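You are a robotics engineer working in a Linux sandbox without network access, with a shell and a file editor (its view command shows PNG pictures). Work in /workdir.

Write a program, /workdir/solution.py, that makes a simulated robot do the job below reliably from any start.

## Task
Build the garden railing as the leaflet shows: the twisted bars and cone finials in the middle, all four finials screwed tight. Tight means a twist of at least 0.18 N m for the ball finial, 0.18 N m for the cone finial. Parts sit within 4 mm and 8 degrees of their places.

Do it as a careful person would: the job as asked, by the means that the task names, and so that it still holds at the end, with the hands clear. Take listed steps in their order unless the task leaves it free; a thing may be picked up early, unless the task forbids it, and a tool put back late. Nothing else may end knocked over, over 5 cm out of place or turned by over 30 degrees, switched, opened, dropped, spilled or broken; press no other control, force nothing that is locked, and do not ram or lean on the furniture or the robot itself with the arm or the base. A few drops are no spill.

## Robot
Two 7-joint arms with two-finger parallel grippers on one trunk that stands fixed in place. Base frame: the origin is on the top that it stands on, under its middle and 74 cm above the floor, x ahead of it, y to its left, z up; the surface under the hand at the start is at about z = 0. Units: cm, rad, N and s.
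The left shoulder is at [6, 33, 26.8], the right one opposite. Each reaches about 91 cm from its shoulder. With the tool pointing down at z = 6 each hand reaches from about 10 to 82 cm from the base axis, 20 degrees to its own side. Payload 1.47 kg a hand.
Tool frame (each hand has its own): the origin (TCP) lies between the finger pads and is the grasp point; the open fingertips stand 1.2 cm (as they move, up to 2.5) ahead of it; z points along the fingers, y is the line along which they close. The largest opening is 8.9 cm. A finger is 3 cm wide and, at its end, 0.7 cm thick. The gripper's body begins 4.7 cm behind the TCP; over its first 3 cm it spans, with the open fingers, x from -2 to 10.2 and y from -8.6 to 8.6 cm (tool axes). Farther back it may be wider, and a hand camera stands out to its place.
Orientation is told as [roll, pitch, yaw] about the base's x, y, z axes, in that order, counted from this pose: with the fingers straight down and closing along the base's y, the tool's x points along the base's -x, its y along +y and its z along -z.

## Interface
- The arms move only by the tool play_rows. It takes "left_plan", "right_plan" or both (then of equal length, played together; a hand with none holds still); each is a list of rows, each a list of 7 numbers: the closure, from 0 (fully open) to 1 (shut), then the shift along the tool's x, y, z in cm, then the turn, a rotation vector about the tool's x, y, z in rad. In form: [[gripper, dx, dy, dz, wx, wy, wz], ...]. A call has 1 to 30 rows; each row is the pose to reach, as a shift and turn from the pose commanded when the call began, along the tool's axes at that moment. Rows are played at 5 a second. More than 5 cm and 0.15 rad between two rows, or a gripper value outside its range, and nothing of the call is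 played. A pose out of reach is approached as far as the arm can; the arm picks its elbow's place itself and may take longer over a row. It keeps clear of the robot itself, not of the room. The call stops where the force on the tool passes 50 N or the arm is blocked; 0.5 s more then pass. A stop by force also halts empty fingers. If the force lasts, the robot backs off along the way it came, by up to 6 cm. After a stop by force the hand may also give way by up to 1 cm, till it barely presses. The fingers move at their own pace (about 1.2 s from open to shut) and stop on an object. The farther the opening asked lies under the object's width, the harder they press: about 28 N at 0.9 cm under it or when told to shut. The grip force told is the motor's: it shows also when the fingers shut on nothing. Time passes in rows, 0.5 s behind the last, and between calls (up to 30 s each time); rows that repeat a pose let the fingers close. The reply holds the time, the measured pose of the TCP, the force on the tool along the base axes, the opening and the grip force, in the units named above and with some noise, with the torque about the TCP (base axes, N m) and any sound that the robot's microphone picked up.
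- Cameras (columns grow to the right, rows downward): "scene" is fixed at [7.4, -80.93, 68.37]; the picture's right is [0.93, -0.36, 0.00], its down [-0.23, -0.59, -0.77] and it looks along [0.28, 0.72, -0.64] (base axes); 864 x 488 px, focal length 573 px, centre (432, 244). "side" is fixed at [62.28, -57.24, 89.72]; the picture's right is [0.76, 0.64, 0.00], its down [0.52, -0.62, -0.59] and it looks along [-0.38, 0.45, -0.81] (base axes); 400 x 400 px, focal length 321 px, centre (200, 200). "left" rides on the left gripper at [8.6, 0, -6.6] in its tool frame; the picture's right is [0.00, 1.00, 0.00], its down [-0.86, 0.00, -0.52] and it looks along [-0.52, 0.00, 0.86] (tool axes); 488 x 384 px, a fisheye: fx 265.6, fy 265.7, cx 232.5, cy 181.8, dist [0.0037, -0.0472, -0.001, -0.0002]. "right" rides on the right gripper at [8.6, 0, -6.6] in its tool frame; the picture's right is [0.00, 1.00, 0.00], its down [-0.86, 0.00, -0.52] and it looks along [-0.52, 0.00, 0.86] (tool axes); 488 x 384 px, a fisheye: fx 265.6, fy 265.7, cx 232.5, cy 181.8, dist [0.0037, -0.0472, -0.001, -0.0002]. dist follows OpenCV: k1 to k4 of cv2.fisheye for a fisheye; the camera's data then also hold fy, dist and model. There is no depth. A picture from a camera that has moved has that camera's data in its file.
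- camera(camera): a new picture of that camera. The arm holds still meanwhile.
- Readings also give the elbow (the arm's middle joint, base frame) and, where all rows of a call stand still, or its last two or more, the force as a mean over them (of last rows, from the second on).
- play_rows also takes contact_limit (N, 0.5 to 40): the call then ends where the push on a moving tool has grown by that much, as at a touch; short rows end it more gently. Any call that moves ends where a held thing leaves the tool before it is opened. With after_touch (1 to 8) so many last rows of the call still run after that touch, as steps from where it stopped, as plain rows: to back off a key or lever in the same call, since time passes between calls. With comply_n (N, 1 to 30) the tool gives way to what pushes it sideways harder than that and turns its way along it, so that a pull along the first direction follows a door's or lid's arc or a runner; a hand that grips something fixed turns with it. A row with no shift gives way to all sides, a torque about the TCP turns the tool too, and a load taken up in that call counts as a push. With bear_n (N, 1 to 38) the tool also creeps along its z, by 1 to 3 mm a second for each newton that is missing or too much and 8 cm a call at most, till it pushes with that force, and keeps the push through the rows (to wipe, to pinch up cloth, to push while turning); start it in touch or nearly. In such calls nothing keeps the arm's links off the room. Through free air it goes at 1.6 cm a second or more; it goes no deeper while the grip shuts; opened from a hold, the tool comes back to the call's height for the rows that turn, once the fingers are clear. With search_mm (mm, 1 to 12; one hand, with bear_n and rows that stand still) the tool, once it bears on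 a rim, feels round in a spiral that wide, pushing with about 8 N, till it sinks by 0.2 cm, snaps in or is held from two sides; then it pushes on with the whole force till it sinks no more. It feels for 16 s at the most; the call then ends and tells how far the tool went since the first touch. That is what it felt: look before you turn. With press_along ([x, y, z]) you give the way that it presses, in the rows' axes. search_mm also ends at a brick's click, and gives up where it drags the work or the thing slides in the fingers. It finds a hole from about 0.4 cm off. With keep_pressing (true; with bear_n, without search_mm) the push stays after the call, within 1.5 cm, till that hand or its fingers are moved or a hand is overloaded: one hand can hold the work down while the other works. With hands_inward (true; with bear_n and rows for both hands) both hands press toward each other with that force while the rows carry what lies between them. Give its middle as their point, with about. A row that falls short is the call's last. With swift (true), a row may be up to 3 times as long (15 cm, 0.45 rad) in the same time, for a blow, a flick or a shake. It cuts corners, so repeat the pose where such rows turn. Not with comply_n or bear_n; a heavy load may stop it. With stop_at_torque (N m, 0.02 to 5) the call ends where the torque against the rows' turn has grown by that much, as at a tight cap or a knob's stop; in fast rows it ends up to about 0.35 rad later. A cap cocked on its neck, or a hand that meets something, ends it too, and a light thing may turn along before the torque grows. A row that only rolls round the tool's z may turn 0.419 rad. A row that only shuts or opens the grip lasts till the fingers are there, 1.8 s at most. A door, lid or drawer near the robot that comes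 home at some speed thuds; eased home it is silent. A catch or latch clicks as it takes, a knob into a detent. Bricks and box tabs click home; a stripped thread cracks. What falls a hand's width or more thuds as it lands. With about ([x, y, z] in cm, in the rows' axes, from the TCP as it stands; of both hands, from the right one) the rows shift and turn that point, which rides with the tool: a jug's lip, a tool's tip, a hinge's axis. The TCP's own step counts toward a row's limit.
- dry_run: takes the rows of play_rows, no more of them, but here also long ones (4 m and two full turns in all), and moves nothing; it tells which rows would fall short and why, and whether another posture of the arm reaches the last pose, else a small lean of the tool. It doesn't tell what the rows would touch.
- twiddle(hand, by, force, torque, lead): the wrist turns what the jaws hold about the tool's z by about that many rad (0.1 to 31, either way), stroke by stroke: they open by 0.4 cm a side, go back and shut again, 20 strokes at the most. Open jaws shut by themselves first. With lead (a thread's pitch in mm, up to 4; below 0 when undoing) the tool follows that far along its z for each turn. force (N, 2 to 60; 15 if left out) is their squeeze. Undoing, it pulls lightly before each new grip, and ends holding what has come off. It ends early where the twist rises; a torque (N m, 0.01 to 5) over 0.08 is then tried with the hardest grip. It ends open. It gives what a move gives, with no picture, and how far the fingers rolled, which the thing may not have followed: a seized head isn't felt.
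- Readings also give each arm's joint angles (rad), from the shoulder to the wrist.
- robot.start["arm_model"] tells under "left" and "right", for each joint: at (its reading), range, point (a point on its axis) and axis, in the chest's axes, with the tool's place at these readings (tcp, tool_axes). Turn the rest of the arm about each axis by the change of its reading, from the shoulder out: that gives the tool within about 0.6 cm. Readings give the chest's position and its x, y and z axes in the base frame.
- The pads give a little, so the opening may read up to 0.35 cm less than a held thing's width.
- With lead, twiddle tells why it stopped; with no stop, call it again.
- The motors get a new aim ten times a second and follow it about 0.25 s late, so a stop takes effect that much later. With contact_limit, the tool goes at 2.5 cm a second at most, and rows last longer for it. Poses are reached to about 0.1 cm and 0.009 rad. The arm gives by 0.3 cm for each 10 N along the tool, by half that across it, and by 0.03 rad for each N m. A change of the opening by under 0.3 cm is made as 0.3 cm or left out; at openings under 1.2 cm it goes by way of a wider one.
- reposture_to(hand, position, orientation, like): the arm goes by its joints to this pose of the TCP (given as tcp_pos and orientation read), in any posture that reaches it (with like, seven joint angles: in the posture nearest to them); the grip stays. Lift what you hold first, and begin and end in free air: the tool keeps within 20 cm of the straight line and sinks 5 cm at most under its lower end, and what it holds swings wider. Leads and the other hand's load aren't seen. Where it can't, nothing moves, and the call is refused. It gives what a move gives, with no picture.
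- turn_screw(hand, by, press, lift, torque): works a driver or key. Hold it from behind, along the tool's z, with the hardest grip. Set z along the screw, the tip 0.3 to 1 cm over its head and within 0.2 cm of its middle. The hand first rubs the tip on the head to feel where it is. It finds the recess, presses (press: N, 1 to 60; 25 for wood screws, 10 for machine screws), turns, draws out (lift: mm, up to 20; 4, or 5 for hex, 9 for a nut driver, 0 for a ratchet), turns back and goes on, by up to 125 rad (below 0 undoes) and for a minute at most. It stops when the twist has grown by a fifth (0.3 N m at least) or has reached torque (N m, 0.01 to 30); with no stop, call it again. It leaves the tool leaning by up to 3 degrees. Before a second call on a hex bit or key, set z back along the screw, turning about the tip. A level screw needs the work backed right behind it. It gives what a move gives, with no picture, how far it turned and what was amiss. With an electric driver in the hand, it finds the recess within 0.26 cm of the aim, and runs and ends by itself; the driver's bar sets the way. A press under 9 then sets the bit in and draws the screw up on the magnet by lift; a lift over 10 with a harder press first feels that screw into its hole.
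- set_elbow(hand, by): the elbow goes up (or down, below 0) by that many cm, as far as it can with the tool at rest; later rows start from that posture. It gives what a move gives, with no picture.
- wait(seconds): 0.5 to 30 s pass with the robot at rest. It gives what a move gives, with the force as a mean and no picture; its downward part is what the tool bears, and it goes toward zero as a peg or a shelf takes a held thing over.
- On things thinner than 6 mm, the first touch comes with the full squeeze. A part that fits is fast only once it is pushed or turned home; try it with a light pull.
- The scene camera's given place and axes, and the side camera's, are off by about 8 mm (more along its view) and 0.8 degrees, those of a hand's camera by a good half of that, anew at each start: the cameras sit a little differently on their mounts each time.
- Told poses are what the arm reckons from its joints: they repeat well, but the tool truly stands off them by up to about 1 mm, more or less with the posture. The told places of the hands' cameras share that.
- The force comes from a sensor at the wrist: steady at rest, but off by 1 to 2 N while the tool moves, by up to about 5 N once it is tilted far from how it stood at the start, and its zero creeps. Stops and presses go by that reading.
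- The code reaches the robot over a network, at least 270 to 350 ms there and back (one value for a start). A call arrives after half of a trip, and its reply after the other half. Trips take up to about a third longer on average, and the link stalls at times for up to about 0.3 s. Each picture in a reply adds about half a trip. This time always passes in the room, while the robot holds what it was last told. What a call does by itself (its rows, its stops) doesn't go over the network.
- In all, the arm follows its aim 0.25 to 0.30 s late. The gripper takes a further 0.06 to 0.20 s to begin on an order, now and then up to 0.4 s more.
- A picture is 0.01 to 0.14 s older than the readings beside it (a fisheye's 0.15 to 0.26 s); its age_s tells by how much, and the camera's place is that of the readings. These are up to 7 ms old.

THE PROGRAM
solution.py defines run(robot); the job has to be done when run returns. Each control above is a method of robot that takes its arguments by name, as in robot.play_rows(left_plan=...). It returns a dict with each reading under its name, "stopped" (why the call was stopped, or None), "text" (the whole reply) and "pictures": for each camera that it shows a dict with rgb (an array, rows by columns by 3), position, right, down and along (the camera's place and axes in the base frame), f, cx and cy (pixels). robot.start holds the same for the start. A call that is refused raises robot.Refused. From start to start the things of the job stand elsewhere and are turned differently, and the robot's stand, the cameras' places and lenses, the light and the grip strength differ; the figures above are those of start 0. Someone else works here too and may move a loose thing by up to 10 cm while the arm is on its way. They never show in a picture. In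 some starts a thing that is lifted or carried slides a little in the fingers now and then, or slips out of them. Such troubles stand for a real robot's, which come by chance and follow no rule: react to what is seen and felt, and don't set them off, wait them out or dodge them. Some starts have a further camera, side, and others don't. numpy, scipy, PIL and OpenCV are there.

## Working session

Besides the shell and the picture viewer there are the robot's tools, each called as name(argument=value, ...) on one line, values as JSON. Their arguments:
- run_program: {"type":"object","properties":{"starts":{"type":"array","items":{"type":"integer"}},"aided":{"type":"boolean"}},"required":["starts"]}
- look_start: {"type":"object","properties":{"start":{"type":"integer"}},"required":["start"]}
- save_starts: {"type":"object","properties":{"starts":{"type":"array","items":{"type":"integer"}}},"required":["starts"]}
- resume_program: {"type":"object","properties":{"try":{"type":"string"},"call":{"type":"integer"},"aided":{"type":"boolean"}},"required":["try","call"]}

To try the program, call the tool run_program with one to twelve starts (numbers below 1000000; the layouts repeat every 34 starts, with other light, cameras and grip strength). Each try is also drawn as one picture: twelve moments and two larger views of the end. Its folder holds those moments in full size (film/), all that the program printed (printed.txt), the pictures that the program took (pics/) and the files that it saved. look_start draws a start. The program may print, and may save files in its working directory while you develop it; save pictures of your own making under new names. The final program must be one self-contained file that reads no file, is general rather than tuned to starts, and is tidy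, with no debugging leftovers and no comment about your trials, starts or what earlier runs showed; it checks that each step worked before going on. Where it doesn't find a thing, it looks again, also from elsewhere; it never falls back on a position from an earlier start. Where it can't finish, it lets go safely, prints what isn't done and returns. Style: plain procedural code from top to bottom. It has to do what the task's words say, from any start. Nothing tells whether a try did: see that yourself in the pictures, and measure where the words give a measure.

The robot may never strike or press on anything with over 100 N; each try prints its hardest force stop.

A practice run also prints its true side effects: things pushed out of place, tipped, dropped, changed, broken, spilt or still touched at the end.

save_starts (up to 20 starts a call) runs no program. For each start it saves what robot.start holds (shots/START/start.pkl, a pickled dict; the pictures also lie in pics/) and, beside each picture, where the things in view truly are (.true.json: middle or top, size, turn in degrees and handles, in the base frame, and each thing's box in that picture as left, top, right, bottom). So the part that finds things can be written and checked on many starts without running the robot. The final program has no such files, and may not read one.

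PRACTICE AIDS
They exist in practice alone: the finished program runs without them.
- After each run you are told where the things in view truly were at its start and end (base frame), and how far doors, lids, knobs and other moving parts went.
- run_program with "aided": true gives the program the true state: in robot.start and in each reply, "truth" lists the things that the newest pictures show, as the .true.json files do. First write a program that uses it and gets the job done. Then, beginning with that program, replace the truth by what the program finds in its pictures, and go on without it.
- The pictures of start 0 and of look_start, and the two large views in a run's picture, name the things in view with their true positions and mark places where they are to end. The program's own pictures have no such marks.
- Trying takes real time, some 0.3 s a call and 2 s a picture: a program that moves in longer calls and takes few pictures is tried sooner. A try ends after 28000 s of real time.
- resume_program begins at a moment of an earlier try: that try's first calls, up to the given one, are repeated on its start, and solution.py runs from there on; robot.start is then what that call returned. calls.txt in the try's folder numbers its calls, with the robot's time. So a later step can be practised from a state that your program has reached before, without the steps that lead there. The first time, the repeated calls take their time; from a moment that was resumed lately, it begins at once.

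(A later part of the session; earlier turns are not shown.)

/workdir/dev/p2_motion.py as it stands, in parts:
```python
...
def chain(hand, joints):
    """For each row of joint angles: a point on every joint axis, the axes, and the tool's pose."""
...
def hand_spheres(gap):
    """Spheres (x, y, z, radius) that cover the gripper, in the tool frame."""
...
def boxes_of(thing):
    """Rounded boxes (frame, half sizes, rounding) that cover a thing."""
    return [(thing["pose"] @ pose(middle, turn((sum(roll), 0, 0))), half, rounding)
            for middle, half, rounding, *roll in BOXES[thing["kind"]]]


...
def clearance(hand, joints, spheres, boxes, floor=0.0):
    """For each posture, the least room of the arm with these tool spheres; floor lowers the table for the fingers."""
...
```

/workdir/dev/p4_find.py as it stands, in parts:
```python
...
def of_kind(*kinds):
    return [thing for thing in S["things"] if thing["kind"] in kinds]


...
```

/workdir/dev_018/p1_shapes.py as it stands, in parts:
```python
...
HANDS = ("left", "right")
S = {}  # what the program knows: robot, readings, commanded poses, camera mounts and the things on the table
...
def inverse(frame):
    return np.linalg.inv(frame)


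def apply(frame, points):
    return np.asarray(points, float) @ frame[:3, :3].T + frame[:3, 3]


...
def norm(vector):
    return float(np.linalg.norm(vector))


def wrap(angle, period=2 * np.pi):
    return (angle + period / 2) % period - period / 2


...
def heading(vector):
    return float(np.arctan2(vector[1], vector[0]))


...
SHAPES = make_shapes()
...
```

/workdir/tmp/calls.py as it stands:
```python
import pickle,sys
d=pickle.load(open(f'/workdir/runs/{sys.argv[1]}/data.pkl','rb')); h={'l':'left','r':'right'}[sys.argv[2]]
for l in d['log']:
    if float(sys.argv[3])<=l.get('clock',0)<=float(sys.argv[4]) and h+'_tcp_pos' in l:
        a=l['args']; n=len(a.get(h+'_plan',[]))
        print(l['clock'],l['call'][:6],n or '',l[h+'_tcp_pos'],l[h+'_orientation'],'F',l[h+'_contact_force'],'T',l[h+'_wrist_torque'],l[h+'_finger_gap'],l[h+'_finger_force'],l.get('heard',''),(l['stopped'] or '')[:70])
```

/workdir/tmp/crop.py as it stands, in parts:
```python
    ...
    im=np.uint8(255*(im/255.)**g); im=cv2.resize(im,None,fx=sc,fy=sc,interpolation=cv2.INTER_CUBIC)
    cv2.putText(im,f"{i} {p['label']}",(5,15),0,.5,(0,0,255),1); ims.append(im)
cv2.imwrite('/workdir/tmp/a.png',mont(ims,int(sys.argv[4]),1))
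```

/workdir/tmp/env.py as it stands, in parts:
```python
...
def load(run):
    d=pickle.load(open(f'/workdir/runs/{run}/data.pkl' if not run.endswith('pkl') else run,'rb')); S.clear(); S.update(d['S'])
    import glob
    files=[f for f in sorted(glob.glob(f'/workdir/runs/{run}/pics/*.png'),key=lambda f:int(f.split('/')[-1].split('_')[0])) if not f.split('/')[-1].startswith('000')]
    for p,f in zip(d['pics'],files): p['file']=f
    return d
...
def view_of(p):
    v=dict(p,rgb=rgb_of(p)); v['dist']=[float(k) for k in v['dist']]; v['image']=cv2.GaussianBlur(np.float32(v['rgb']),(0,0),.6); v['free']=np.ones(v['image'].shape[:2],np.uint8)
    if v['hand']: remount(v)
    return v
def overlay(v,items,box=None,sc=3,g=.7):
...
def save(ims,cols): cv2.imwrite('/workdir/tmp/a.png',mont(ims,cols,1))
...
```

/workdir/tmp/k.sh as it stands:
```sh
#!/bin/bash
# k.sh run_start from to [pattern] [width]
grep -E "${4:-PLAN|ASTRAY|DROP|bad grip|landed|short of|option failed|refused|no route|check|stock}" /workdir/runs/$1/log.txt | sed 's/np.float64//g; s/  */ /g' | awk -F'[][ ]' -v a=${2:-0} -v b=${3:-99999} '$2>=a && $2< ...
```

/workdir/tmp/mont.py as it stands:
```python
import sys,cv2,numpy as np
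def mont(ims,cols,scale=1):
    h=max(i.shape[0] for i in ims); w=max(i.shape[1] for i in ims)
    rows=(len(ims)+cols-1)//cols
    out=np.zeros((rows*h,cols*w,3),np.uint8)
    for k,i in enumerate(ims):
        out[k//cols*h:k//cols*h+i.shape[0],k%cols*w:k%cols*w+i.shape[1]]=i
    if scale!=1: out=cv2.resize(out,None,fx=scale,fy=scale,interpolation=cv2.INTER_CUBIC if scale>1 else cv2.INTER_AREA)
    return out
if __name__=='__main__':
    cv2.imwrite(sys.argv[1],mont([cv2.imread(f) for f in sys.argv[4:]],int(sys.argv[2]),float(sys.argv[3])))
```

View /workdir/tmp/a.png

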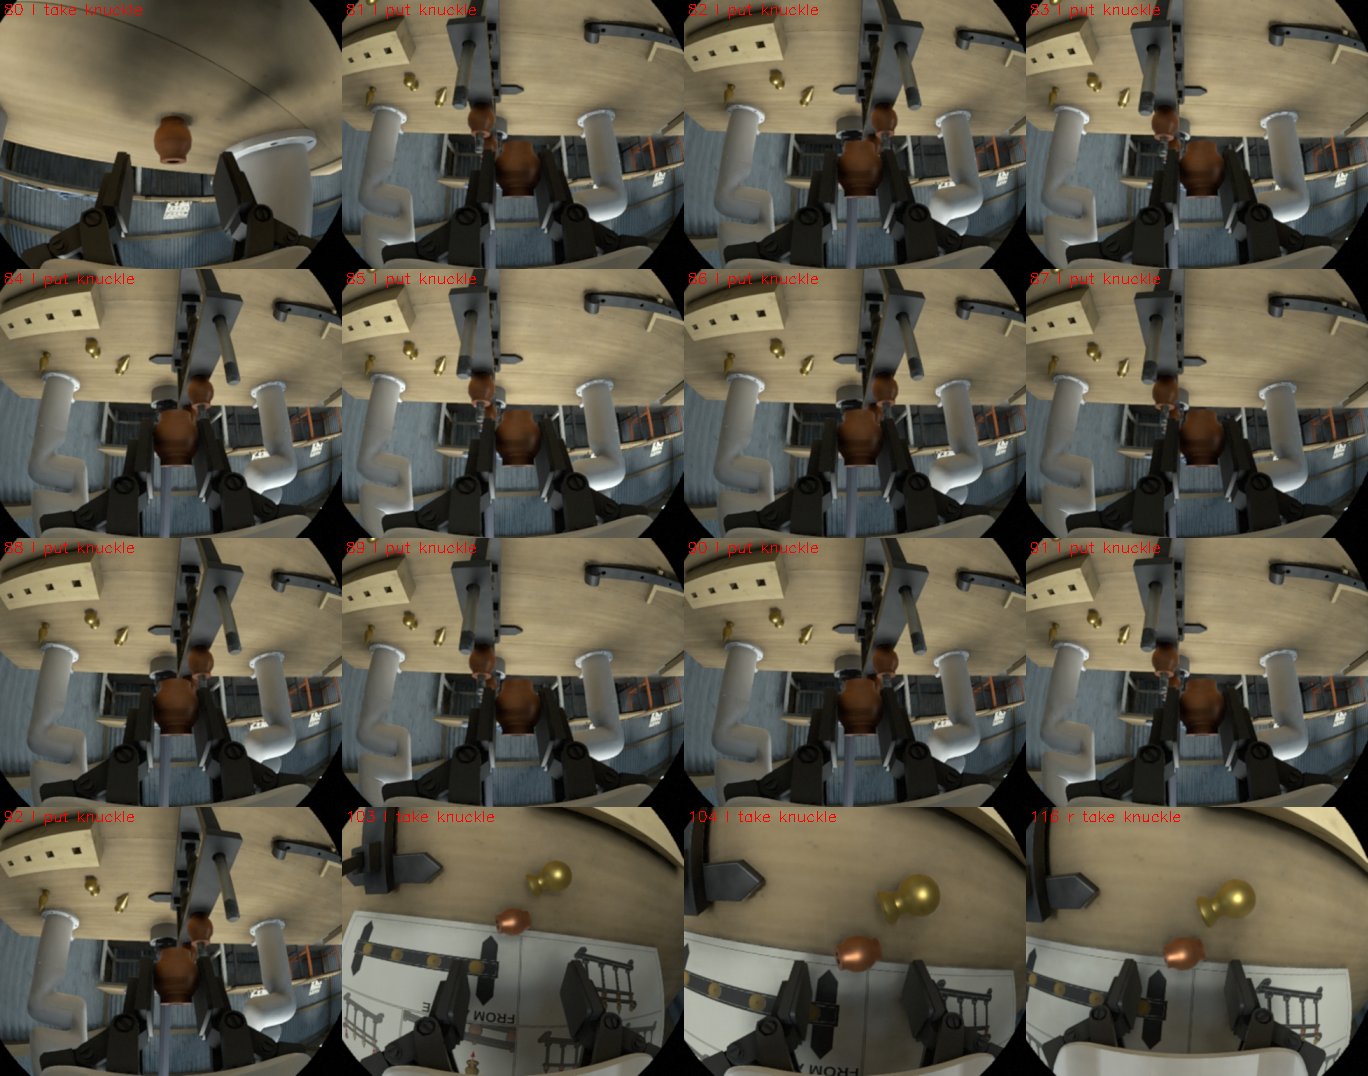

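```bash
cd /workdir; for f in runs/01[4-9]_*/log.txt; do awk -v f=$(basename $(dirname $f)) '/PLAN/{k=$4; if(s!="" && n>1) print s; s=""; n=0; c=$8} (k=="knuckle"||k=="cone"||k=="ball") && /\] (in|press|gauge) -?[0-9]/{ if(s=="") s=f " " k " cost " c ":"; s=s " " $3 " " $4; if($3!="gauge") n++; tot[k]+=($3=="in")} END{if(s!="" && n>1) print s}' $f; done | cut -c1-220; for k in knuckle cone ball; do echo $k $(cat runs/01[4-9]_*/log.txt | awk -v K=$k '/PLAN/{k=$4; first=1} k==K && first && /\] in -?[0-9]/{printf "%s ", $4; first=0}'); done
cat > tmp/lf.py <<'E'
exec(open('/workdir/tmp/env.py').read())
import glob
for f in sorted(glob.glob('/workdir/runs/01[89]_*/data.pkl')):
    d=load(f.split('/')[-2]); L=of_kind('leaflet')
    T=[t for p in d['pics'] for t in p['truth'] or [] if t['name']=='railing leaflet']
    if not L or not T: print(f, 'none'); continue
    c=apply(L[0]['pose'],(0,0,13.3)); print(f.split('/')[-2], (inverse(L[0]['pose'])@np.r_[T[0]['centre'],1]).round(2)[:3], round(np.degrees(wrap(heading(L[0]['pose'][:3,0])-np.radians(T[0]['yaw']),np.pi/2)),1), T[0]['centre'],T[-1]['centre'],T[0].get('size'))
E
python3 tmp/lf.py
```

```text
014_start136 knuckle cost 1.2: in -0.04 press 15.53
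014_start136 cone cost 0: gauge 0.04 in -0.01 press 19.97
014_start136 cone cost 0: gauge 0.02 in 0.01 press 20.00
014_start140 knuckle cost 0: in -0.77 press 15.91 press 15.89
014_start141 knuckle cost 0.0: in -0.49 press 19.24
016_start180 knuckle cost 0: in 0.34 gauge -0.13 in 0.07 press 15.88 press 15.85
016_start192 knuckle cost 0: in 0.02 press 20.21 gauge 0.0 in -0.78
016_start192 ball cost 0: gauge 0.02 in -0.02 press 20.13 in -0.07 press 19.99
016_start201 knuckle cost 1.2: in 0.03 press 20.20 gauge 0.02 in 0.01 press 15.46
016_start201 ball cost 0: gauge 0.06 in 0.67 gauge -0.01 in 0.60 gauge 0.0 in -0.03 press 19.96
016_start201 ball cost 0: gauge 0.18 in -0.04 press 19.86
018_start224 knuckle cost 0: in -0.35 press 19.01 press 18.98 press 18.96
018_start224 knuckle cost 0: in 0.01 press 15.34
019_start239 ball cost 0: gauge 0.37 in 0.73 gauge 0.66 in 0.05 press 19.57
019_start240 knuckle cost 0: in 0.35 gauge 0.34 in -0.80
019_start240 ball cost 0: gauge 0.0 in 0.44 gauge 0.02 in 0.48 gauge 0.0 in -0.19
019_start240 ball cost 0: gauge 0.13 in -0.03 press 19.68
019_start240 ball cost 0: gauge 0.2 in -0.04 press 19.71
019_start241 knuckle cost 1.2: in -0.82 press 15.75
019_start241 knuckle cost 2.4: in 0.05 press 15.58
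019_start241 knuckle cost 0: in -0.16 press 15.51
019_start241 knuckle cost 0: in 0.11 press 15.59
019_start241 knuckle cost 0: in 0.10 press 15.57
019_start245 ball cost 0: gauge 0.04 in 0.01 press 19.99
019_start245 ball cost 0: gauge 0.23 in 0.47 gauge -0.1 in 0.53 gauge -0.28 in 0.61 gauge 0.63 in 0.03 press 19.98
019_start245 ball cost 0: gauge 0.2 in -0.05 press 19.70
019_start245 ball cost 0: gauge 0.24 in -0.02 press 19.55
019_start246 cone cost 0: gauge 0.02 in 0.02 press 19.96
019_start246 ball cost 0: gauge 0.16 in 0.19 press 19.55
019_start246 ball cost 0: gauge 0.13 in 0.27 press 19.70
019_start246 ball cost 0: gauge 0.2 in 0.48 gauge -0.01 in 0.16 press 19.49
019_start246 ball cost 0: gauge 0.15 in 0.02 press 19.66
019_start246 ball cost 0: gauge 0.03 in 0.76 gauge 0.03 in 0.26 gauge 0.01 in 0.44 gauge 0.02 in 0.11 press 19.91
019_start247 knuckle cost 1.2: in 0.02 press 20.22 gauge 0.01 in 0.03 press 20.22 in 0.02 press 15.49
019_start247 knuckle cost 2.4: in 0.03 press 20.25 gauge 0.02 in 0.01 press 20.19 in 0.00 press 20.19 in 0.01 press 20.20 in -0.01 press 20.18
019_start247 ball cost 0: gauge 0.03 in 0.36 gauge 0.01 in 0.02 press 20.18 in -0.04 press 19.99
019_start249 knuckle cost 0: in 0.01 press 19.09
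019_start249 ball cost 0: gauge 0.02 in 0.05 press 20.01
knuckle -0.76 -0.79 -0.04 -0.75 -0.78 -0.77 -0.83 -0.77 -0.82 -0.79 -0.73 -0.77 -0.49 -0.77 -0.83 -0.79 -0.75 -0.80 -0.80 -0.80 -0.79 -0.84 -0.84 -0.83 0.34 -0.75 0.02 -0.81 -0.80 -0.81 -0.83 -0.76 0.03 -0.77 -0.85 -0.85 -0.84 -0.80 -0.83 -0.82 -0.78 -0.85 -0.78 -0.76 -0.76 -0.77 -0.82 -0.77 -0.85 -0.78 -0.84 -0.35 0.01 -0.86 -0.83 -0.76 -0.74 -0.81 -0.85 0.35 -0.76 -0.72 -0.81 -0.82 0.05 -0.80 -0.16 -0.76 0.11 -0.80 0.10 -0.84 -0.81 -0.77 -0.78 -0.84 -0.76 -0.78 -0.83 -0.78 -0.79 0.02 0.03 -0.76 -0.81 0.01 -0.77 -0.74
cone -0.01 0.01 -0.17 -0.19 -0.17 -0.18 -0.24 -0.17 -0.21 -0.20 -0.20 -0.21 0.02 -0.18 -0.19 -0.14 -0.17 -0.18
ball -0.72 -0.66 -0.02 0.67 -0.04 0.73 -0.18 0.44 -0.03 -0.04 0.01 0.47 -0.05 -0.02 0.19 0.27 0.48 0.02 0.76 0.36 0.05
018_start216 [ 0.2   0.09 13.3 ] 0.1 [66.7, -3.0, 13.3] [66.7, -3.0, 13.3] [42.0, 19.3, 26.5]
018_start217 [-0.05  0.02 13.3 ] 0.1 [65.4, -12.3, 13.3] [65.4, -12.3, 13.3] [42.0, 19.3, 26.5]
018_start218 [ 0.15 -0.03 13.3 ] -0.2 [65.7, -6.3, 13.3] [66.2, -6.4, 13.3] [42.0, 19.3, 26.5]
018_start219 [-0.27  0.13 13.3 ] 0.4 [61.7, -13.2, 13.3] [61.7, -13.2, 13.3] [42.0, 19.3, 26.5]
018_start220 [-0.25  0.02 13.3 ] -0.5 [65.2, -15.2, 13.3] [65.2, -15.2, 13.3] [42.0, 19.3, 26.5]
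018_start221 [ 0.08  0.02 13.3 ] 0.0 [41.5, -36.6, 13.3] [41.5, -36.6, 13.3] [42.0, 19.3, 26.5]
018_start222 [-0.01  0.07 13.3 ] 0.2 [63.2, 5.3, 13.3] [63.4, 5.3, 13.3] [42.0, 19.3, 26.5]
018_start223 [ 0.24 -0.09 13.3 ] 0.1 [65.6, -3.9, 13.3] [65.6, -3.9, 13.3] [42.0, 19.3, 26.5]
018_start224 [-0.02  0.   13.3 ] 0.5 [65.4, -8.0, 13.3] [65.4, -8.0, 13.3] [42.0, 19.3, 26.5]
018_start225 [-0.09  0.14 13.3 ] 0.3 [61.4, -10.9, 13.3] [61.4, -10.9, 13.3] [42.0, 19.3, 26.5]
019_start1043 [-0.21  0.1  13.3 ] -0.3 [65.5, -17.9, 13.3] [65.5, -17.9, 13.3] [42.0, 19.3, 26.5]
019_start1044 [-0.22  0.08 13.3 ] 0.3 [59.6, -20.0, 13.3] [59.6, -20.0, 13.3] [42.0, 19.3, 26.5]
019_start239 [-0.03  0.13 13.3 ] -0.3 [63.3, -7.9, 13.3] [63.3, -7.9, 13.3] [42.0, 19.3, 26.5]
019_start240 [-0.41 -0.13 13.3 ] -0.3 [65.3, 3.3, 13.3] [65.3, 3.3, 13.3] [42.0, 19.3, 26.5]
019_start241 [-0.2  -0.03 13.3 ] -0.5 [61.2, -16.5, 13.3] [61.2, -16.5, 13.3] [42.0, 19.3, 26.5]
019_start242 [ 0.04  0.11 13.3 ] -0.2 [60.4, -8.8, 13.3] [60.4, -8.8, 13.3] [42.0, 19.3, 26.5]
019_start245 [-0.32  0.07 13.3 ] 0.2 [66.3, -19.6, 13.3] [66.3, -19.6, 13.3] [42.0, 19.3, 26.5]
019_start246 [ 0.36  0.14 13.3 ] 0.5 [65.6, -2.3, 13.3] [65.6, -2.3, 13.3] [42.0, 19.3, 26.5]
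019_start247 [-0.35  0.05 13.3 ] 0.4 [63.0, 2.7, 13.3] [62.4, 15.4, 13.3] [42.0, 19.3, 26.5]
019_start249 [-0.4   0.11 13.3 ] -0.5 [60.6, -19.3, 13.3] [60.6, -19.3, 13.3] [42.0, 19.3, 26.5]
```

```bash
cd /workdir; cat tmp/tt.py; python3 tmp/tt.py 019_start247 "railing leaflet" | head -20; python3 - <<'E'
import pickle,glob,numpy as np
for f in sorted(glob.glob('/workdir/runs/01[3-9]_*/data.pkl')):
    try: d=pickle.load(open(f,'rb'))
    except: continue
    for name in ('railing leaflet','bar block','rail rest','foot rail'):
        last=None
        for i,p in enumerate(d['pics']):
            for t in p['truth'] or []:
                if t['name']==name:
                    if last is not None and np.linalg.norm(np.array(t['centre'])-last[1]['centre'])>1.2: print(f.split('/')[-2],name,last[0],i,d['pics'][i]['label'],last[1]['centre'],t['centre'],last[1]['yaw'],t['yaw'])
                    last=(i,t)
E
```

```text
exec(open('/workdir/tmp/env.py').read())
d=load(sys.argv[1]); last={}
for i,p in enumerate(d['pics']):
    for t in p['truth'] or []:
        if any(k in t['name'] for k in sys.argv[2].split(',')):
            key=(t['name'],tuple(np.round(t['centre'])),round(t['tilt']/10))
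            last.setdefault(key,[t,[]])[1].append(i)
for k,(t,I) in last.items(): print(t['name'],t['centre'],t['foot_top_z'],t['yaw'],t['tilt'],'pics',I[0],'-',I[-1],len(I))
railing leaflet [63.0, 2.7, 13.3] [0.0, 26.5] -92.0 0 pics 1 - 19 8
railing leaflet [60.6, 15.4, 13.3] [0.0, 26.5] -91.0 0 pics 37 - 104 29
railing leaflet [61.2, 15.5, 13.3] [0.0, 26.5] -90.0 0 pics 106 - 152 28
railing leaflet [61.8, 15.6, 13.3] [0.0, 26.5] -90.0 0 pics 154 - 164 7
railing leaflet [62.4, 15.4, 13.3] [0.0, 26.5] -91.0 0 pics 176 - 219 8
013_start140 bar block 73 79 over [42.5, 7.4, 2.0] [42.1, 10.6, 2.0] -86.0 -87.0
014_start144 bar block 58 59 take twisted [35.7, 24.9, 2.0] [33.9, 26.8, 2.0] -66.0 -73.0
016_start170 foot rail 79 80 put scrolled [28.0, 0.3, 2.3] [27.8, -1.7, 2.3] -172.0 -165.0
018_start216 foot rail 159 160 study twisted [25.3, -9.0, 2.3] [27.5, -7.9, 2.3] 92.0 84.0
018_start216 foot rail 161 162 take plain [27.6, -7.9, 2.3] [25.9, 6.6, 2.3] 84.0 83.0
018_start225 bar block 133 134 study twisted [42.2, 16.2, 2.0] [44.1, 22.1, 2.0] -108.0 -127.0
018_start225 foot rail 96 97 study twisted [30.9, -13.7, 2.3] [24.3, -1.7, 2.6] -3.0 7.0
018_start225 foot rail 133 134 study twisted [25.0, -2.3, 2.3] [16.9, 1.2, 2.3] 6.0 23.0
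019_start241 foot rail 307 308 over [22.9, -8.4, 2.3] [22.8, -7.0, 2.3] -176.0 -176.0
019_start241 foot rail 319 320 over [22.8, -7.0, 2.3] [22.6, -5.1, 2.3] -176.0 -176.0
019_start241 foot rail 331 332 over [22.6, -5.1, 2.3] [22.4, -3.8, 2.3] -176.0 -176.0
019_start241 foot rail 355 356 over [22.4, -3.8, 2.3] [22.2, -2.1, 2.3] -176.0 -175.0
019_start241 foot rail 379 380 over [22.1, -1.3, 2.3] [21.9, 0.3, 2.3] -175.0 -174.0
019_start241 foot rail 403 404 over [21.8, 0.6, 2.3] [20.6, 3.8, 2.3] -175.0 177.0
019_start245 bar block 113 114 take cone [42.4, 15.8, 2.0] [41.8, 12.1, 2.0] -123.0 -138.0
019_start246 bar block 98 99 take cone [35.7, 24.9, 2.0] [44.2, 22.6, 2.0] -66.0 -128.0
019_start246 foot rail 176 177 check ball [24.5, -1.0, 2.3] [24.0, 0.5, 2.3] 4.0 -2.0
019_start247 railing leaflet 19 37 put twisted [63.0, 2.7, 13.3] [60.6, 15.4, 13.3] -92.0 -91.0
```

```bash
cd /workdir; ls runs/019_start246 | head -20; tmp/k.sh 019_start246 1270 1320 "." 220 | grep -v -E "identify|in place"; python3 tmp/calls.py 019_start246 l 1275 1316 | cut -c1-200;  python3 tmp/calls.py 019_start246 r 1275 1316 | cut -c1-200 | tail -3; python3 tmp/tt.py 019_start246 "bar block,cone"
```

```text
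calls.txt
data.pkl
film
film.png
log.txt
pics
printed.txt
solution.py
[1282 p98] refit cone [ 0.17 -0.094 -0. ] 0.0 0.89 0.87 []
[1285 p99] refit cone [-0.107 -0.007 0. ] 0.0 0.89 0.87 []
[1285 p99] TRUE cone finial [18.6, 30.7, 2.8] [0.0, 5.5] -85.0 0
[1291 p99] grip [19.04, 30.55, 3.94] [-0.004, -0.595, -3.136] F [-1.2, 2.5, 3.2] gap 2.69
[1299 p99] MOVE [45.99, 31.73, 6.88] [-0.005, -0.562, 1.574] F [0.8, 0.0, 1.3] gap 2.64
[1299 p99] landed 2.88 [45.99, 31.73, 6.88] [-0.005, -0.562, 1.574] F [0.8, 0.0, 1.3] gap 2.64
[1305 p99] PLAN cone 4.0 left 6.4 0 [46. 32. 0.] 0.0
[1310 p99] parked right True
[1315 p100] refit cone [ 0.558 0.287 -0. ] 0.0 0.11 0.0 []
[1315 p100] ASTRAY the cone finial is not where it was
1275.1 repost  [42.84, 32.99, 70.61] [-0.471, 0.846, 2.547] F [0.1, -0.5, 0.1] T [0.09, 0.03, 0.05] 2.75 0.1  
1279.7 play_r  [42.84, 32.99, 70.61] [-0.471, 0.846, 2.547] F [-0.2, -0.5, 0.1] T [0.08, 0.0, 0.04] 2.75 0.0  
1281.9 play_r  [42.84, 33.0, 70.61] [-0.471, 0.846, 2.547] F [-0.1, -0.5, 0.0] T [0.08, -0.01, 0.05] 2.75 0.0  
1285.3 play_r  [42.84, 32.99, 70.61] [-0.471, 0.846, 2.547] F [-0.2, -0.6, -0.2] T [0.09, -0.04, 0.06] 2.75 0.1  
1287.7 play_r  [42.84, 33.0, 70.61] [-0.471, 0.846, 2.547] F [-0.1, -0.5, 0.1] T [0.09, 0.0, 0.05] 2.75 0.0  
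1289.5 play_r  [42.84, 33.0, 70.61] [-0.471, 0.846, 2.547] F [-0.1, -0.5, 0.1] T [0.09, 0.01, 0.05] 2.75 0.0  stopped in row 4 (right hand): the force on the tool changed by as muc
1291.2 play_r  [42.84, 32.99, 70.61] [-0.471, 0.846, 2.547] F [-0.1, -0.6, 0.0] T [0.09, -0.01, 0.06] 2.75 0.1  
1293.3 play_r  [42.84, 33.0, 70.61] [-0.471, 0.846, 2.547] F [-0.1, -0.4, 0.1] T [0.07, 0.0, 0.03] 2.75 0.0  
1296.8 repost  [42.84, 33.0, 70.61] [-0.471, 0.846, 2.547] F [0.0, -0.6, 0.1] T [0.09, 0.01, 0.05] 2.75 0.0  
1299.3 play_r  [42.84, 33.0, 70.61] [-0.471, 0.846, 2.547] F [-0.1, -0.4, -0.1] T [0.08, -0.01, 0.04] 2.75 0.1  stopped in row 7 (right hand): the force on the tool changed by as muc
1301.6 play_r  [42.84, 33.0, 70.61] [-0.471, 0.846, 2.547] F [-0.1, -0.4, 0.0] T [0.08, -0.01, 0.04] 2.75 0.1  
1303.3 play_r  [42.84, 33.0, 70.61] [-0.471, 0.846, 2.547] F [0.0, -0.4, -0.1] T [0.08, 0.0, 0.03] 2.75 0.1  
1304.6 play_r  [42.84, 33.0, 70.61] [-0.471, 0.846, 2.547] F [0.0, -0.5, -0.2] T [0.09, -0.03, 0.05] 2.75 0.1  
1306.9 repost  [42.87, 32.93, 70.6] [-0.471, 0.845, 2.547] F [0.0, -0.5, 0.0] T [0.09, 0.0, 0.06] 2.75 0.1  
1309.5 repost  [42.85, 33.0, 70.59] [-0.471, 0.846, 2.546] F [-0.3, -0.6, 0.2] T [0.09, 0.0, 0.07] 2.75 0.0  
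1311.2 play_r 1 [42.85, 33.0, 70.58] [-0.471, 0.846, 2.546] F [-0.3, -0.5, 0.2] T [0.09, 0.0, 0.06] 5.17 0.1  
1313.7 repost  [45.99, 31.98, 11.44] [-0.002, -0.003, 3.14] F [0.2, 0.1, 0.7] T [-0.01, 0.03, 0.0] 5.17 0.1  
1315.2 play_r 1 [46.07, 31.97, 11.49] [-0.002, 0.0, 3.14] F [0.1, 0.1, 0.8] T [-0.02, 0.01, 0.0] 5.17 0.0  
1311.2 play_r  [42.92, -32.97, 70.59] [-0.867, -0.424, 1.234] F [0.0, -1.7, 0.5] T [0.11, 0.08, 0.24] 5.12 0.1  
1313.7 repost  [42.92, -33.0, 70.59] [-0.867, -0.424, 1.234] F [0.1, -1.6, 0.5] T [0.11, 0.07, 0.24] 5.12 0.0  
1315.2 play_r  [42.92, -32.99, 70.58] [-0.867, -0.424, 1.234] F [0.0, -1.5, 0.5] T [0.09, 0.07, 0.23] 5.12 0.0  
cone finial [18.6, 30.7, 2.8] [0.0, 5.5] -85.0 0 pics 0 - 98 99
cone finial [22.4, 15.2, 1.2] [-0.6, 2.9] -100.0 101 pics 0 - 85 86
bar block [35.7, 24.9, 2.0] [0.0, 4.0] -66.0 0 pics 2 - 98 56
cone finial [41.8, -19.5, 1.2] [-0.6, 2.9] -149.0 101 pics 86 - 89 4
cone finial [42.1, -19.9, 2.8] [0.0, 5.5] -150.0 0 pics 90 - 91 2
cone finial [23.6, -3.5, 24.3] [21.5, 27.0] -86.0 0 pics 92 - 92 1
cone finial [17.7, -3.9, 24.3] [21.6, 27.1] -86.0 0 pics 93 - 95 2
cone finial [23.5, -3.4, 24.2] [21.5, 27.0] -87.0 0 pics 94 - 94 1
cone finial [20.5, -1.3, 22.0] [19.3, 24.8] -105.0 0 pics 96 - 176 81
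cone finial [44.6, 36.9, 1.2] [-0.6, 2.9] 171.0 101 pics 99 - 111 13
bar block [44.2, 22.6, 2.0] [0.0, 4.0] -128.0 0 pics 99 - 232 41
cone finial [42.1, 44.0, 2.8] [0.0, 5.5] -119.0 0 pics 112 - 113 2
cone finial [25.2, 1.3, 24.3] [21.5, 27.0] 124.0 0 pics 114 - 116 2
cone finial [31.3, 1.8, 24.2] [21.5, 27.0] 124.0 0 pics 115 - 117 2
cone finial [28.5, -0.8, 22.0] [19.3, 24.8] 99.0 0 pics 118 - 176 59
cone finial [28.0, 0.3, 22.0] [19.3, 24.8] 93.0 0 pics 177 - 233 57
cone finial [20.0, 0.7, 22.0] [19.3, 24.8] -110.0 0 pics 177 - 233 57
```

```bash
cd /workdir; tmp/k.sh 019_start245 1330 1380 "." 220 | grep -v -E "identify|in place"; python3 tmp/tt.py 019_start245 "bar block,cone"; python3 - <<'E'
import pickle,numpy as np
d=pickle.load(open('/workdir/runs/019_start247/data.pkl','rb'))
for i,p in enumerate(d['pics'][:38]):
    T=[t for t in p['truth'] or [] if t['name']=='railing leaflet']
    print(i,p['label'],p['hand'][0],d['log'][p['call']-1]['clock'],p['tool'][:3,3].round(0),T[0]['centre'] if T else '') if i>17 else 0
for l in d['log']:
    if 100<l.get('clock',0)<330 and (l.get('stopped') and 'changed' not in l['stopped'] or 'hardest' in l['text'] and l['clock']<0 or l.get('heard')): print(l['clock'],l['call'],l['stopped'],l.get('heard'))
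print([k for k in d['log'][300]])
E
```

```text
[1330 p112] block 0.67
[1330 p112] bar plain -7.5 0.14
[1330 p112] bar twisted -2.5 0.07
[1330 p112] bar plain 2.5 0.11
[1330 p112] bar twisted 7.5 0.2
[1330 p112] found cone 0.86 [29.964 26.58 1.304] 1.76
[1330 p112] TRUE cone finial [29.7, 26.0, 1.2] [-0.6, 2.9] -30.0 101
[1330 p112] PLAN cone 4.0 right 4.0 0 stop [30.989 28.37 1.699] 1.76
[1342 p113] refit cone [-0.017 -0.059 -0. ] 1.76 0.84 0.91 []
[1345 p114] refit cone [-0.062 -0.049 -0. ] 1.76 0.62 0.88 []
[1345 p114] TRUE cone finial [29.7, 26.0, 1.2] [-0.6, 2.9] -30.0 101
[1351 p114] grip [29.68, 25.93, 3.05] [-0.003, -0.56, 1.065] F [-0.9, 0.1, 1.3] gap 2.67
[1362 p114] MOVE [42.75, 17.14, 6.56] [0.002, 1.122, -1.049] F [-1.6, 0.6, 1.1] gap 2.67
[1362 p114] landed 4.00 [42.75, 17.14, 6.56] [0.002, 1.122, -1.049] F [-1.6, 0.6, 1.1] gap 2.67
[1366 p114] PLAN cone 4.0 right 6.8 0 [42. 18.5 0. ] 0.0
[1374 p115] refit cone [ 0.068 -0.077 0. ] 0.0 0.26 0.16 []
[1374 p115] ASTRAY the cone finial is not where it was
cone finial [16.3, 27.2, 1.2] [-0.6, 2.9] -147.0 101 pics 0 - 105 106
cone finial [24.3, 1.9, 1.2] [-0.6, 2.9] -60.0 101 pics 0 - 96 97
bar block [42.5, 15.8, 2.0] [0.0, 4.0] -123.0 0 pics 0 - 113 35
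cone finial [30.0, -1.4, 2.8] [0.0, 5.5] -89.0 0 pics 97 - 98 2
cone finial [19.9, -33.9, 24.3] [21.5, 27.1] -122.0 0 pics 99 - 101 2
cone finial [20.2, -27.9, 24.3] [21.5, 27.0] -122.0 0 pics 100 - 102 2
cone finial [22.4, -31.0, 22.0] [19.3, 24.8] -144.0 0 pics 103 - 158 56
cone finial [25.8, 22.3, 1.2] [-0.6, 2.9] -56.0 101 pics 106 - 109 4
cone finial [29.7, 26.0, 1.2] [-0.6, 2.9] -30.0 101 pics 110 - 113 4
cone finial [39.7, 20.5, 1.2] [-1.2, 3.5] -139.0 101 pics 114 - 126 13
bar block [41.8, 12.1, 2.0] [0.0, 4.0] -138.0 0 pics 114 - 236 89
cone finial [42.1, -9.6, 2.8] [0.0, 5.5] 7.0 0 pics 127 - 128 2
cone finial [20.3, -25.9, 24.2] [21.5, 27.0] -26.0 0 pics 129 - 131 2
cone finial [20.6, -19.9, 24.3] [21.5, 27.0] -26.0 0 pics 130 - 132 2
cone finial [23.0, -23.0, 22.0] [19.3, 24.8] -48.0 0 pics 133 - 184 52
cone finial [22.6, -30.8, 22.0] [19.3, 24.8] -145.0 0 pics 159 - 184 26
cone finial [23.1, -22.0, 22.0] [19.3, 24.8] -48.0 0 pics 185 - 236 52
cone finial [22.5, -30.0, 22.0] [19.3, 24.8] -144.0 0 pics 185 - 236 52Traceback (most recent call last):
  File "<stdin>", line 5, in <module>
KeyError: 'clock'
```

```bash
cd /workdir; for s in 245 246 247; do echo $s; grep -E "\] stock|\] block" runs/019_start$s/log.txt | sed -E 's/  */ /g; s/(\[[0-9]+ p[0-9]+\]) stock.*(blo\[[^]]*\]).*/\1 \2/' | cut -c1-120 | head -24 | tr '\n' ';'; echo; done; python3 - <<'E'
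import pickle,numpy as np
d=pickle.load(open('/workdir/runs/019_start247/data.pkl','rb'))
for i,p in enumerate(d['pics'][:38]):
    T=[t for t in p['truth'] or [] if t['name']=='railing leaflet']
    print(i,p['label'],p['hand'][0],d['log'][p['call']-1].get('clock'),p['tool'][:3,3].round(0),T[0]['centre'] if T else '') if i>17 else 0
for l in d['log']:
    if 100<l.get('clock',0)<330 and (l.get('stopped') and 'changed' not in l['stopped'] or l.get('heard')): print(l['clock'],l['call'],l['stopped'],l.get('heard'))
print([k for k in d['log'][300]])
E
```

```text
245
[44 p8] block 0.75;[108 p16] block 0.75;[183 p29] block 0.82;[183 p29] blo[42.4 15.9 0. ];[665 p73] block 0.84;[676 p75] block 0.82;[676 p75] blo[42.5 15.8 0. ];[1273 p108] block 0.84;[1330 p112] block 0.67;[1406 p123] block 0.81;[1417 p125] block 0.81;[1417 p125] blo[41.9 12.1 -0. ];[2274 p169] block 0.79;[2291 p171] block 0.71;[2291 p171] blo[41.9 12.1 0. ];[2373 p181] block 0.83;[2390 p183] block 0.74;[2390 p183] blo[41.9 12.1 0. ];[2475 p187] block 0.84;[2507 p195] block 0.82;[2518 p197] block 0.82;[2518 p197] blo[41.9 12.1 0. ];[2703 p215] block 0.83;[2715 p217] block 0.8;
246
[40 p8] block 0.8;[110 p20] block 0.78;[184 p30] block 0.79;[184 p30] blo[35.7 25. 0. ];[937 p88] block 0.37;[1348 p108] block 0.86;[1365 p110] block 0.9;[1365 p110] blo[44.2 22.7 0. ];[1901 p137] block 0.88;[1916 p139] block 0.87;[1916 p139] blo[44.2 22.7 0. ];[1999 p143] block 0.88;[2141 p159] block 0.85;[2156 p161] block 0.88;[2156 p161] blo[44.2 22.7 0. ];[2250 p165] block 0.41;[2478 p187] block 0.86;[2492 p189] block 0.86;[2492 p189] blo[44.2 22.7 -0. ];[2575 p193] block 0.42;[2785 p211] block 0.85;[2799 p213] block 0.85;[2799 p213] blo[44.2 22.7 0. ];
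247
[37 p8] block 0.67;[103 p20] block 0.57;[161 p29] block 0.61;[161 p29] blo[35.1 24. 0. ];[1079 p101] block 0.84;[1090 p103] block 0.88;[1090 p103] blo[35. 24. 0.];[1161 p113] block 0.79;[1173 p115] block 0.85;[1173 p115] blo[35. 24. 0.];[1247 p125] block 0.83;[1258 p127] block 0.79;[1258 p127] blo[35. 24. 0.];[1326 p137] block 0.84;[1337 p139] block 0.87;[1337 p139] blo[35. 24. 0.];[1407 p149] block 0.83;[1419 p151] block 0.83;[1419 p151] blo[35. 24. 0.];[1487 p161] block 0.82;[1497 p163] block 0.88;[1497 p163] blo[35. 24. 0.];[1566 p167] block 0.7;[1570 p168] block 0.84;
18 cal l None [37.  6. 18.] 
19 cal l None [37. -5. 18.] [63.0, 2.7, 13.3]
20 block l None [41. 24. 26.] 
21 block l None [28. 24. 26.] 
22 study straight l None [ 37. -37.  16.] 
23 study straight r None [ 37. -40.  16.] 
24 study knuckle r None [ 11. -16.  26.] 
25 study knuckle r None [  8. -17.  20.] 
26 study knuckle r None [ 62. -27.  16.] 
27 study cone r None [26. 30. 26.] 
28 study cone l None [23. 30. 16.] 
29 take twisted l None [35. 31. 24.] 
30 put twisted l None [25.  2. 25.] 
31 put twisted l None [31.  2. 25.] 
32 put twisted l None [25.  2. 25.] 
33 put twisted l None [31.  2. 25.] 
34 check twisted l None [29. -5. 30.] 
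35 take twisted l None [35. 22. 24.] 
36 put twisted l None [33.  2. 25.] 
37 put twisted l None [39.  3. 25.] [60.6, 15.4, 13.3]
['stopped', 'text', 'clock', 'left_tcp_pos', 'left_orientation', 'left_contact_force', 'left_wrist_torque', 'left_finger_gap', 'left_finger_force', 'left_joint angles', 'left_elbow', 'right_tcp_pos', 'right_orientation', 'right_contact_force', 'right_wrist_torque', 'right_finger_gap', 'right_finger_force', 'right_joint angles', 'right_elbow', 'chest position', 'chest axes', 'truth', 'call', 'args']
```

```bash
cd /workdir; cat > tmp/lf2.py <<'E'
exec(open('/workdir/tmp/env.py').read())
d=load('019_start247'); L=of_kind('leaflet')[0]; ims=[]
for i in (19,20,21,22,23,25,26,27,28,29,30,34):
    p=d['pics'][i]; S['mount'][p['hand']]=p['mount']; v=view_of(p)
    im=overlay(v,[(SHAPES['leaflet'],L['pose'])],None,1,.7); cv2.putText(im,f"{i} {p['label']}",(3,14),0,.5,(0,0,255),1); ims.append(cv2.resize(im,None,fx=.72,fy=.72,interpolation=cv2.INTER_AREA))
save(ims,4)
print(S['edges'])
E
python3 tmp/lf2.py; python3 tmp/calls.py 019_start247 r 120 160 | cut -c1-170
```

```text
[np.float64(77.5), np.float64(-77.0), np.float64(63.0)]
120.6 repost  [42.87, -32.96, 70.57] [-0.614, -0.766, 0.792] F [-0.1, -0.3, 0.4] T [0.04, 0.04, 0.03] 8.88 0.2  
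123.0 repost  [42.92, -32.91, 70.54] [-0.615, -0.766, 0.794] F [0.0, -0.1, 0.5] T [0.02, 0.06, 0.02] 8.88 0.1  
125.7 repost  [42.89, -32.96, 70.55] [-0.614, -0.766, 0.792] F [0.0, -0.2, 0.3] T [0.03, 0.03, 0.03] 8.88 0.0  
128.8 repost  [37.16, -40.27, 15.8] [0.0, -0.002, 0.27] F [-0.1, -0.2, 0.1] T [0.03, -0.01, 0.0] 8.88 0.0  
132.6 repost  [11.14, -15.65, 25.69] [0.002, 0.0, -2.632] F [-0.1, -0.2, 0.2] T [0.03, 0.0, 0.0] 8.88 0.0  
137.9 repost  [8.33, -13.88, 24.07] [0.0, 0.302, 0.508] F [0.0, -0.3, 0.3] T [0.05, -0.01, -0.01] 8.88 0.1  
139.1 play_r 2 [7.91, -17.49, 20.39] [0.0, 0.302, 0.508] F [-0.1, -0.3, 0.3] T [0.05, -0.02, -0.01] 8.88 0.0  
142.3 repost  [62.08, -27.41, 20.03] [-0.005, 0.0, -1.489] F [0.1, -0.1, -0.2] T [0.02, 0.01, -0.01] 8.88 0.0  
143.5 play_r 2 [61.99, -27.26, 15.69] [0.0, 0.0, -1.489] F [0.0, -0.1, 0.5] T [0.02, 0.01, -0.01] 8.88 0.1  
145.6 play_r 3 [61.94, -27.29, 23.95] [0.0, 0.0, -1.489] F [-0.1, 0.1, -0.3] T [0.0, -0.01, 0.0] 8.88 0.0  
150.0 repost  [25.74, 29.79, 26.18] [0.004, 0.002, 2.929] F [-0.2, 0.2, 0.0] T [-0.04, -0.03, 0.0] 8.88 0.1  
152.5 repost  [51.47, 0.27, 53.42] [-0.47, 0.04, 2.285] F [0.0, 0.3, 0.4] T [-0.05, 0.03, -0.01] 8.88 0.0  
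154.3 repost  [42.87, -33.06, 70.62] [-0.943, 0.077, 1.629] F [-0.2, -0.1, 0.5] T [0.01, 0.05, 0.0] 8.88 0.0  
159.5 repost  [42.88, -33.06, 70.6] [-0.941, 0.079, 1.628] F [-0.1, -0.2, 0.4] T [0.04, 0.04, 0.02] 8.88 0.0  
```

View /workdir/tmp/a.png

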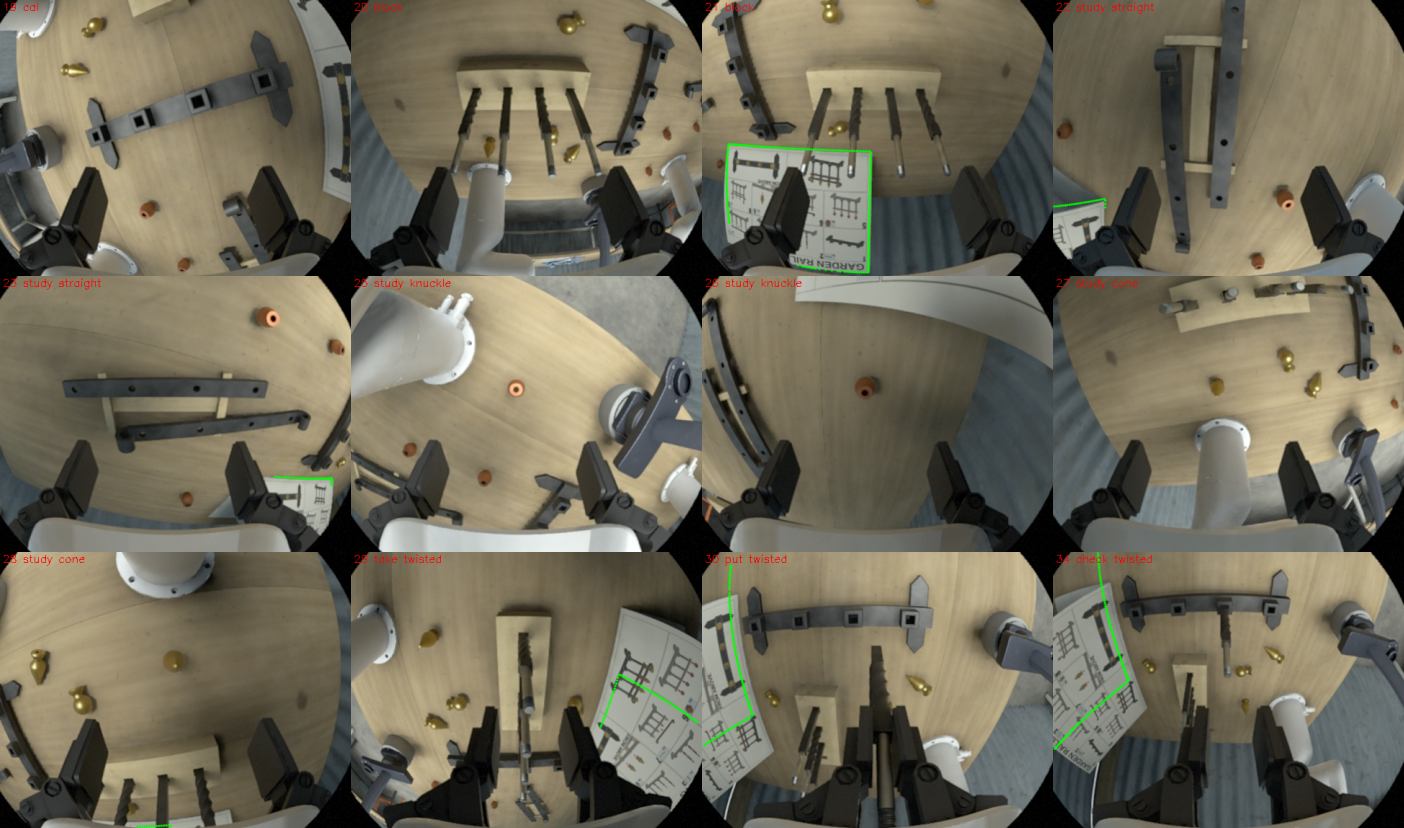

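```bash
cd /workdir; cat > tmp/lf3.py <<'E'
exec(open('/workdir/tmp/env.py').read())
d=load('019_start247'); L=of_kind('leaflet')[0]
R=[l for l in d['log'] if 139<=l.get('clock',0)<=165 and l['call'] not in('dry_run','camera')]
for a,b in zip(R,R[1:]):
  for h in HANDS:
    ja,jb=np.array(a[h+'_joint angles']),np.array(b[h+'_joint angles'])
    if abs(ja-jb).max()<.05: continue
    J=np.linspace(ja,jb,13); room=clearance(h,J,hand_spheres(8.88),boxes_of(L),0)
    print(b['clock'],h,b['call'],round(b['clock']-a['clock'],1),(jb-ja).round(1),room.round(0)); 
    if b['clock']==150: print(chain(h,J)[2][:,:3,3].round(0)); print(b['text'][-300:]); print(b['args'])
E
python3 tmp/lf3.py
```

```text
142.3 right reposture_to 3.2 [-1.1  1.3  0.  -1.1 -0.2 -0.4  1. ] [ 3.  5.  8. 10. 12. 14. 16. 18. 16. 11.  7.  3.  5.]
143.5 right play_rows 1.2 [ 0.   0.   0.   0.1 -0.  -0.1  0. ] [5. 5. 5. 5. 5. 5. 5. 4. 4. 4. 4. 4. 3.]
145.6 right play_rows 2.1 [-0.  -0.1  0.  -0.1  0.   0.2  0. ] [3. 4. 4. 4. 5. 5. 5. 5. 5. 6. 6. 6. 6.]
150.0 right reposture_to 4.4 [ 1.2  0.4 -0.  -0.7  0.   0.3  3. ] [ 6.  2.  2.  3.  5.  7.  9. 12. 16. 18. 22. 24. 24.]
[[ 62. -27.  24.]
 [ 62. -22.  24.]
 [ 62. -16.  25.]
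 [ 61. -10.  25.]
 [ 59.  -5.  25.]
 [ 57.   1.  25.]
 [ 54.   6.  26.]
 [ 51.  11.  26.]
 [ 47.  16.  26.]
 [ 42.  20.  26.]
 [ 37.  24.  26.]
 [ 32.  27.  26.]
 [ 26.  30.  26.]]
 0.2, 0.0]
right_wrist_torque: [-0.04, -0.03, 0.0]
right_finger_gap: 8.88
right_finger_force: 0.1
right_joint angles: [1.269, 0.744, -0.003, 0.876, 0.0, 1.525, 1.478]
right_elbow: [13.11, -10.41, 44.8]
chest position: [0.0, 0.01, 26.78]
chest axes: [[1.0, 0.0, 0.0], [0.0, 1.0, 0.0], [0.0, 0.0, 1.0]]
{'hand': 'right', 'position': [25.681263915912936, 29.77721963698651, 26.209837616495104], 'orientation': [2.220446049250313e-16, -2.220446049250313e-16, 2.928949231323571], 'like': [1.266943723250407, 0.7370463769602869, 1.706616411333681e-16, 0.8860840345405693, -6.986438810106606e-05, 1.5183875947485899, 1.4796306024976214]}
152.5 right reposture_to 2.5 [-0.6 -0.7 -0.   0.4  0.  -0.2  0. ] [24. 24. 24. 24. 24. 24. 24. 24. 24. 24. 24. 24. 24.]
154.3 right reposture_to 1.8 [-0.7 -0.7  0.   0.4  0.  -0.2 -0. ] [24. 24. 24. 24. 24. 24. 24. 24. 24. 24. 24. 24. 24.]
159.5 left reposture_to 5.2 [-0.4 -0.1  0.5  1.   0.3  0.3  2.9] [24. 24. 24. 23. 22. 20. 19. 17. 15. 14. 12.  8.  5.]
160.7 left play_rows 1.2 [ 0.1 -0.1 -0.   0.2  0.  -0.  -0. ] [5. 5. 4. 4. 4. 3. 3. 3. 2. 2. 2. 1. 1.]
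```

```bash
cd /workdir; cat > tmp/sync.py <<'E'
import pickle,glob,numpy as np
np.set_printoptions(precision=2,suppress=True,linewidth=200)
rows=[]
for f in sorted(glob.glob('/workdir/runs/01[3-9]_*/data.pkl')):
    try: d=pickle.load(open(f,'rb'))
    except: continue
    R=[l for l in d['log'] if 'clock' in l and l['call']!='dry_run' and 'left_joint angles' in l]
    for a,b in zip(R,R[1:]):
        if b['call']=='reposture_to':
            h=b['args']['hand']; ja,jb,jg=np.array(a[h+'_joint angles']),np.array(b[h+'_joint angles']),np.array(b['args']['like'])
            if b['stopped']:
                dj=jg-ja; print(f[14:26],b['clock'],round(b['clock']-a['clock'],1),'dj',dj,'share',np.where(abs(dj)>.25,(jb-ja)/np.where(dj==0,1,dj),np.nan),b['stopped'][:40])
            else: rows.append([b['clock']-a['clock'],*abs(jg-ja),np.linalg.norm(np.array(a[h+'_tcp_pos'])-b[h+'_tcp_pos'])])
rows=np.array(rows); np.save('/workdir/tmp/rep.npy',rows); print(len(rows))
E
python3 tmp/sync.py | cut -c1-200
```

```text
013_start137 1365.0 2.8 dj [-0.24 -1.25 -0.03  1.73  0.02 -0.48 -0.61] share [ nan 0.74  nan 0.74  nan 0.75 0.73] stopped (right hand): the held thing lef
016_start175 996.1 1.8 dj [-0.12  0.03 -0.07 -0.03 -0.01  0.   -2.81] share [nan nan nan nan nan nan 0.1] stopped (left hand): the held thing left
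016_start175 1088.0 2.6 dj [ 2.24  0.08 -0.6   0.02 -0.33 -0.1  -0.31] share [0.45  nan 0.43  nan 0.44  nan 0.46] stopped (right hand): the held thing lef
016_start175 1176.4 0.9 dj [ 0.45 -0.43  0.58  0.29 -0.1  -0.47 -3.38] share [ 0. -0.  0. -0. nan -0.  0.] stopped (right hand): the held thing lef
016_start175 1455.0 0.9 dj [-0.03 -0.18  0.    0.63  0.48 -0.88  0.46] share [nan nan nan -0.  0. -0. -0.] stopped (right hand): the held thing lef
016_start176 902.7 4.0 dj [ 0.44 -0.59  0.02  0.5   0.03  0.04 -2.55] share [1.   0.99  nan 0.97  nan  nan 0.99] stopped (right hand): the held thing lef
016_start187 236.4 3.2 dj [ 0.48 -0.64  0.05  1.03  0.38 -0.27 -1.57] share [1.01 1.    nan 1.   1.01 1.04 0.99] stopped (right hand): the held thing lef
017_start204 141.0 2.7 dj [ 1.35 -0.08 -0.02  0.06 -0.    0.04 -1.71] share [0.82  nan  nan  nan  nan  nan 0.84] stopped (left hand): the held thing left
018_start218 860.0 2.5 dj [ 1.46  0.36 -0.4  -0.43 -0.41 -0.14 -0.99] share [0.82 0.91 0.71 0.93 0.99  nan 0.79] stopped (right hand): the held thing lef
019_start240 776.8 2.2 dj [-0.3   0.01 -0.05 -0.39 -0.02  0.38  1.75] share [0.54  nan  nan 0.47  nan 0.46 0.46] stopped (right hand): the held thing lef
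019_start242 206.7 1.9 dj [ 0.91  0.15 -0.08 -0.17 -0.    0.01 -0.81] share [0.38  nan  nan  nan  nan  nan 0.84] stopped (left hand): the held thing left
019_start249 1084.7 2.9 dj [ 1.6  -0.88  0.06  0.15  0.    0.73  0.25] share [0.84 0.87  nan  nan  nan 0.86  nan] stopped (right hand): the held thing lef
9136
```

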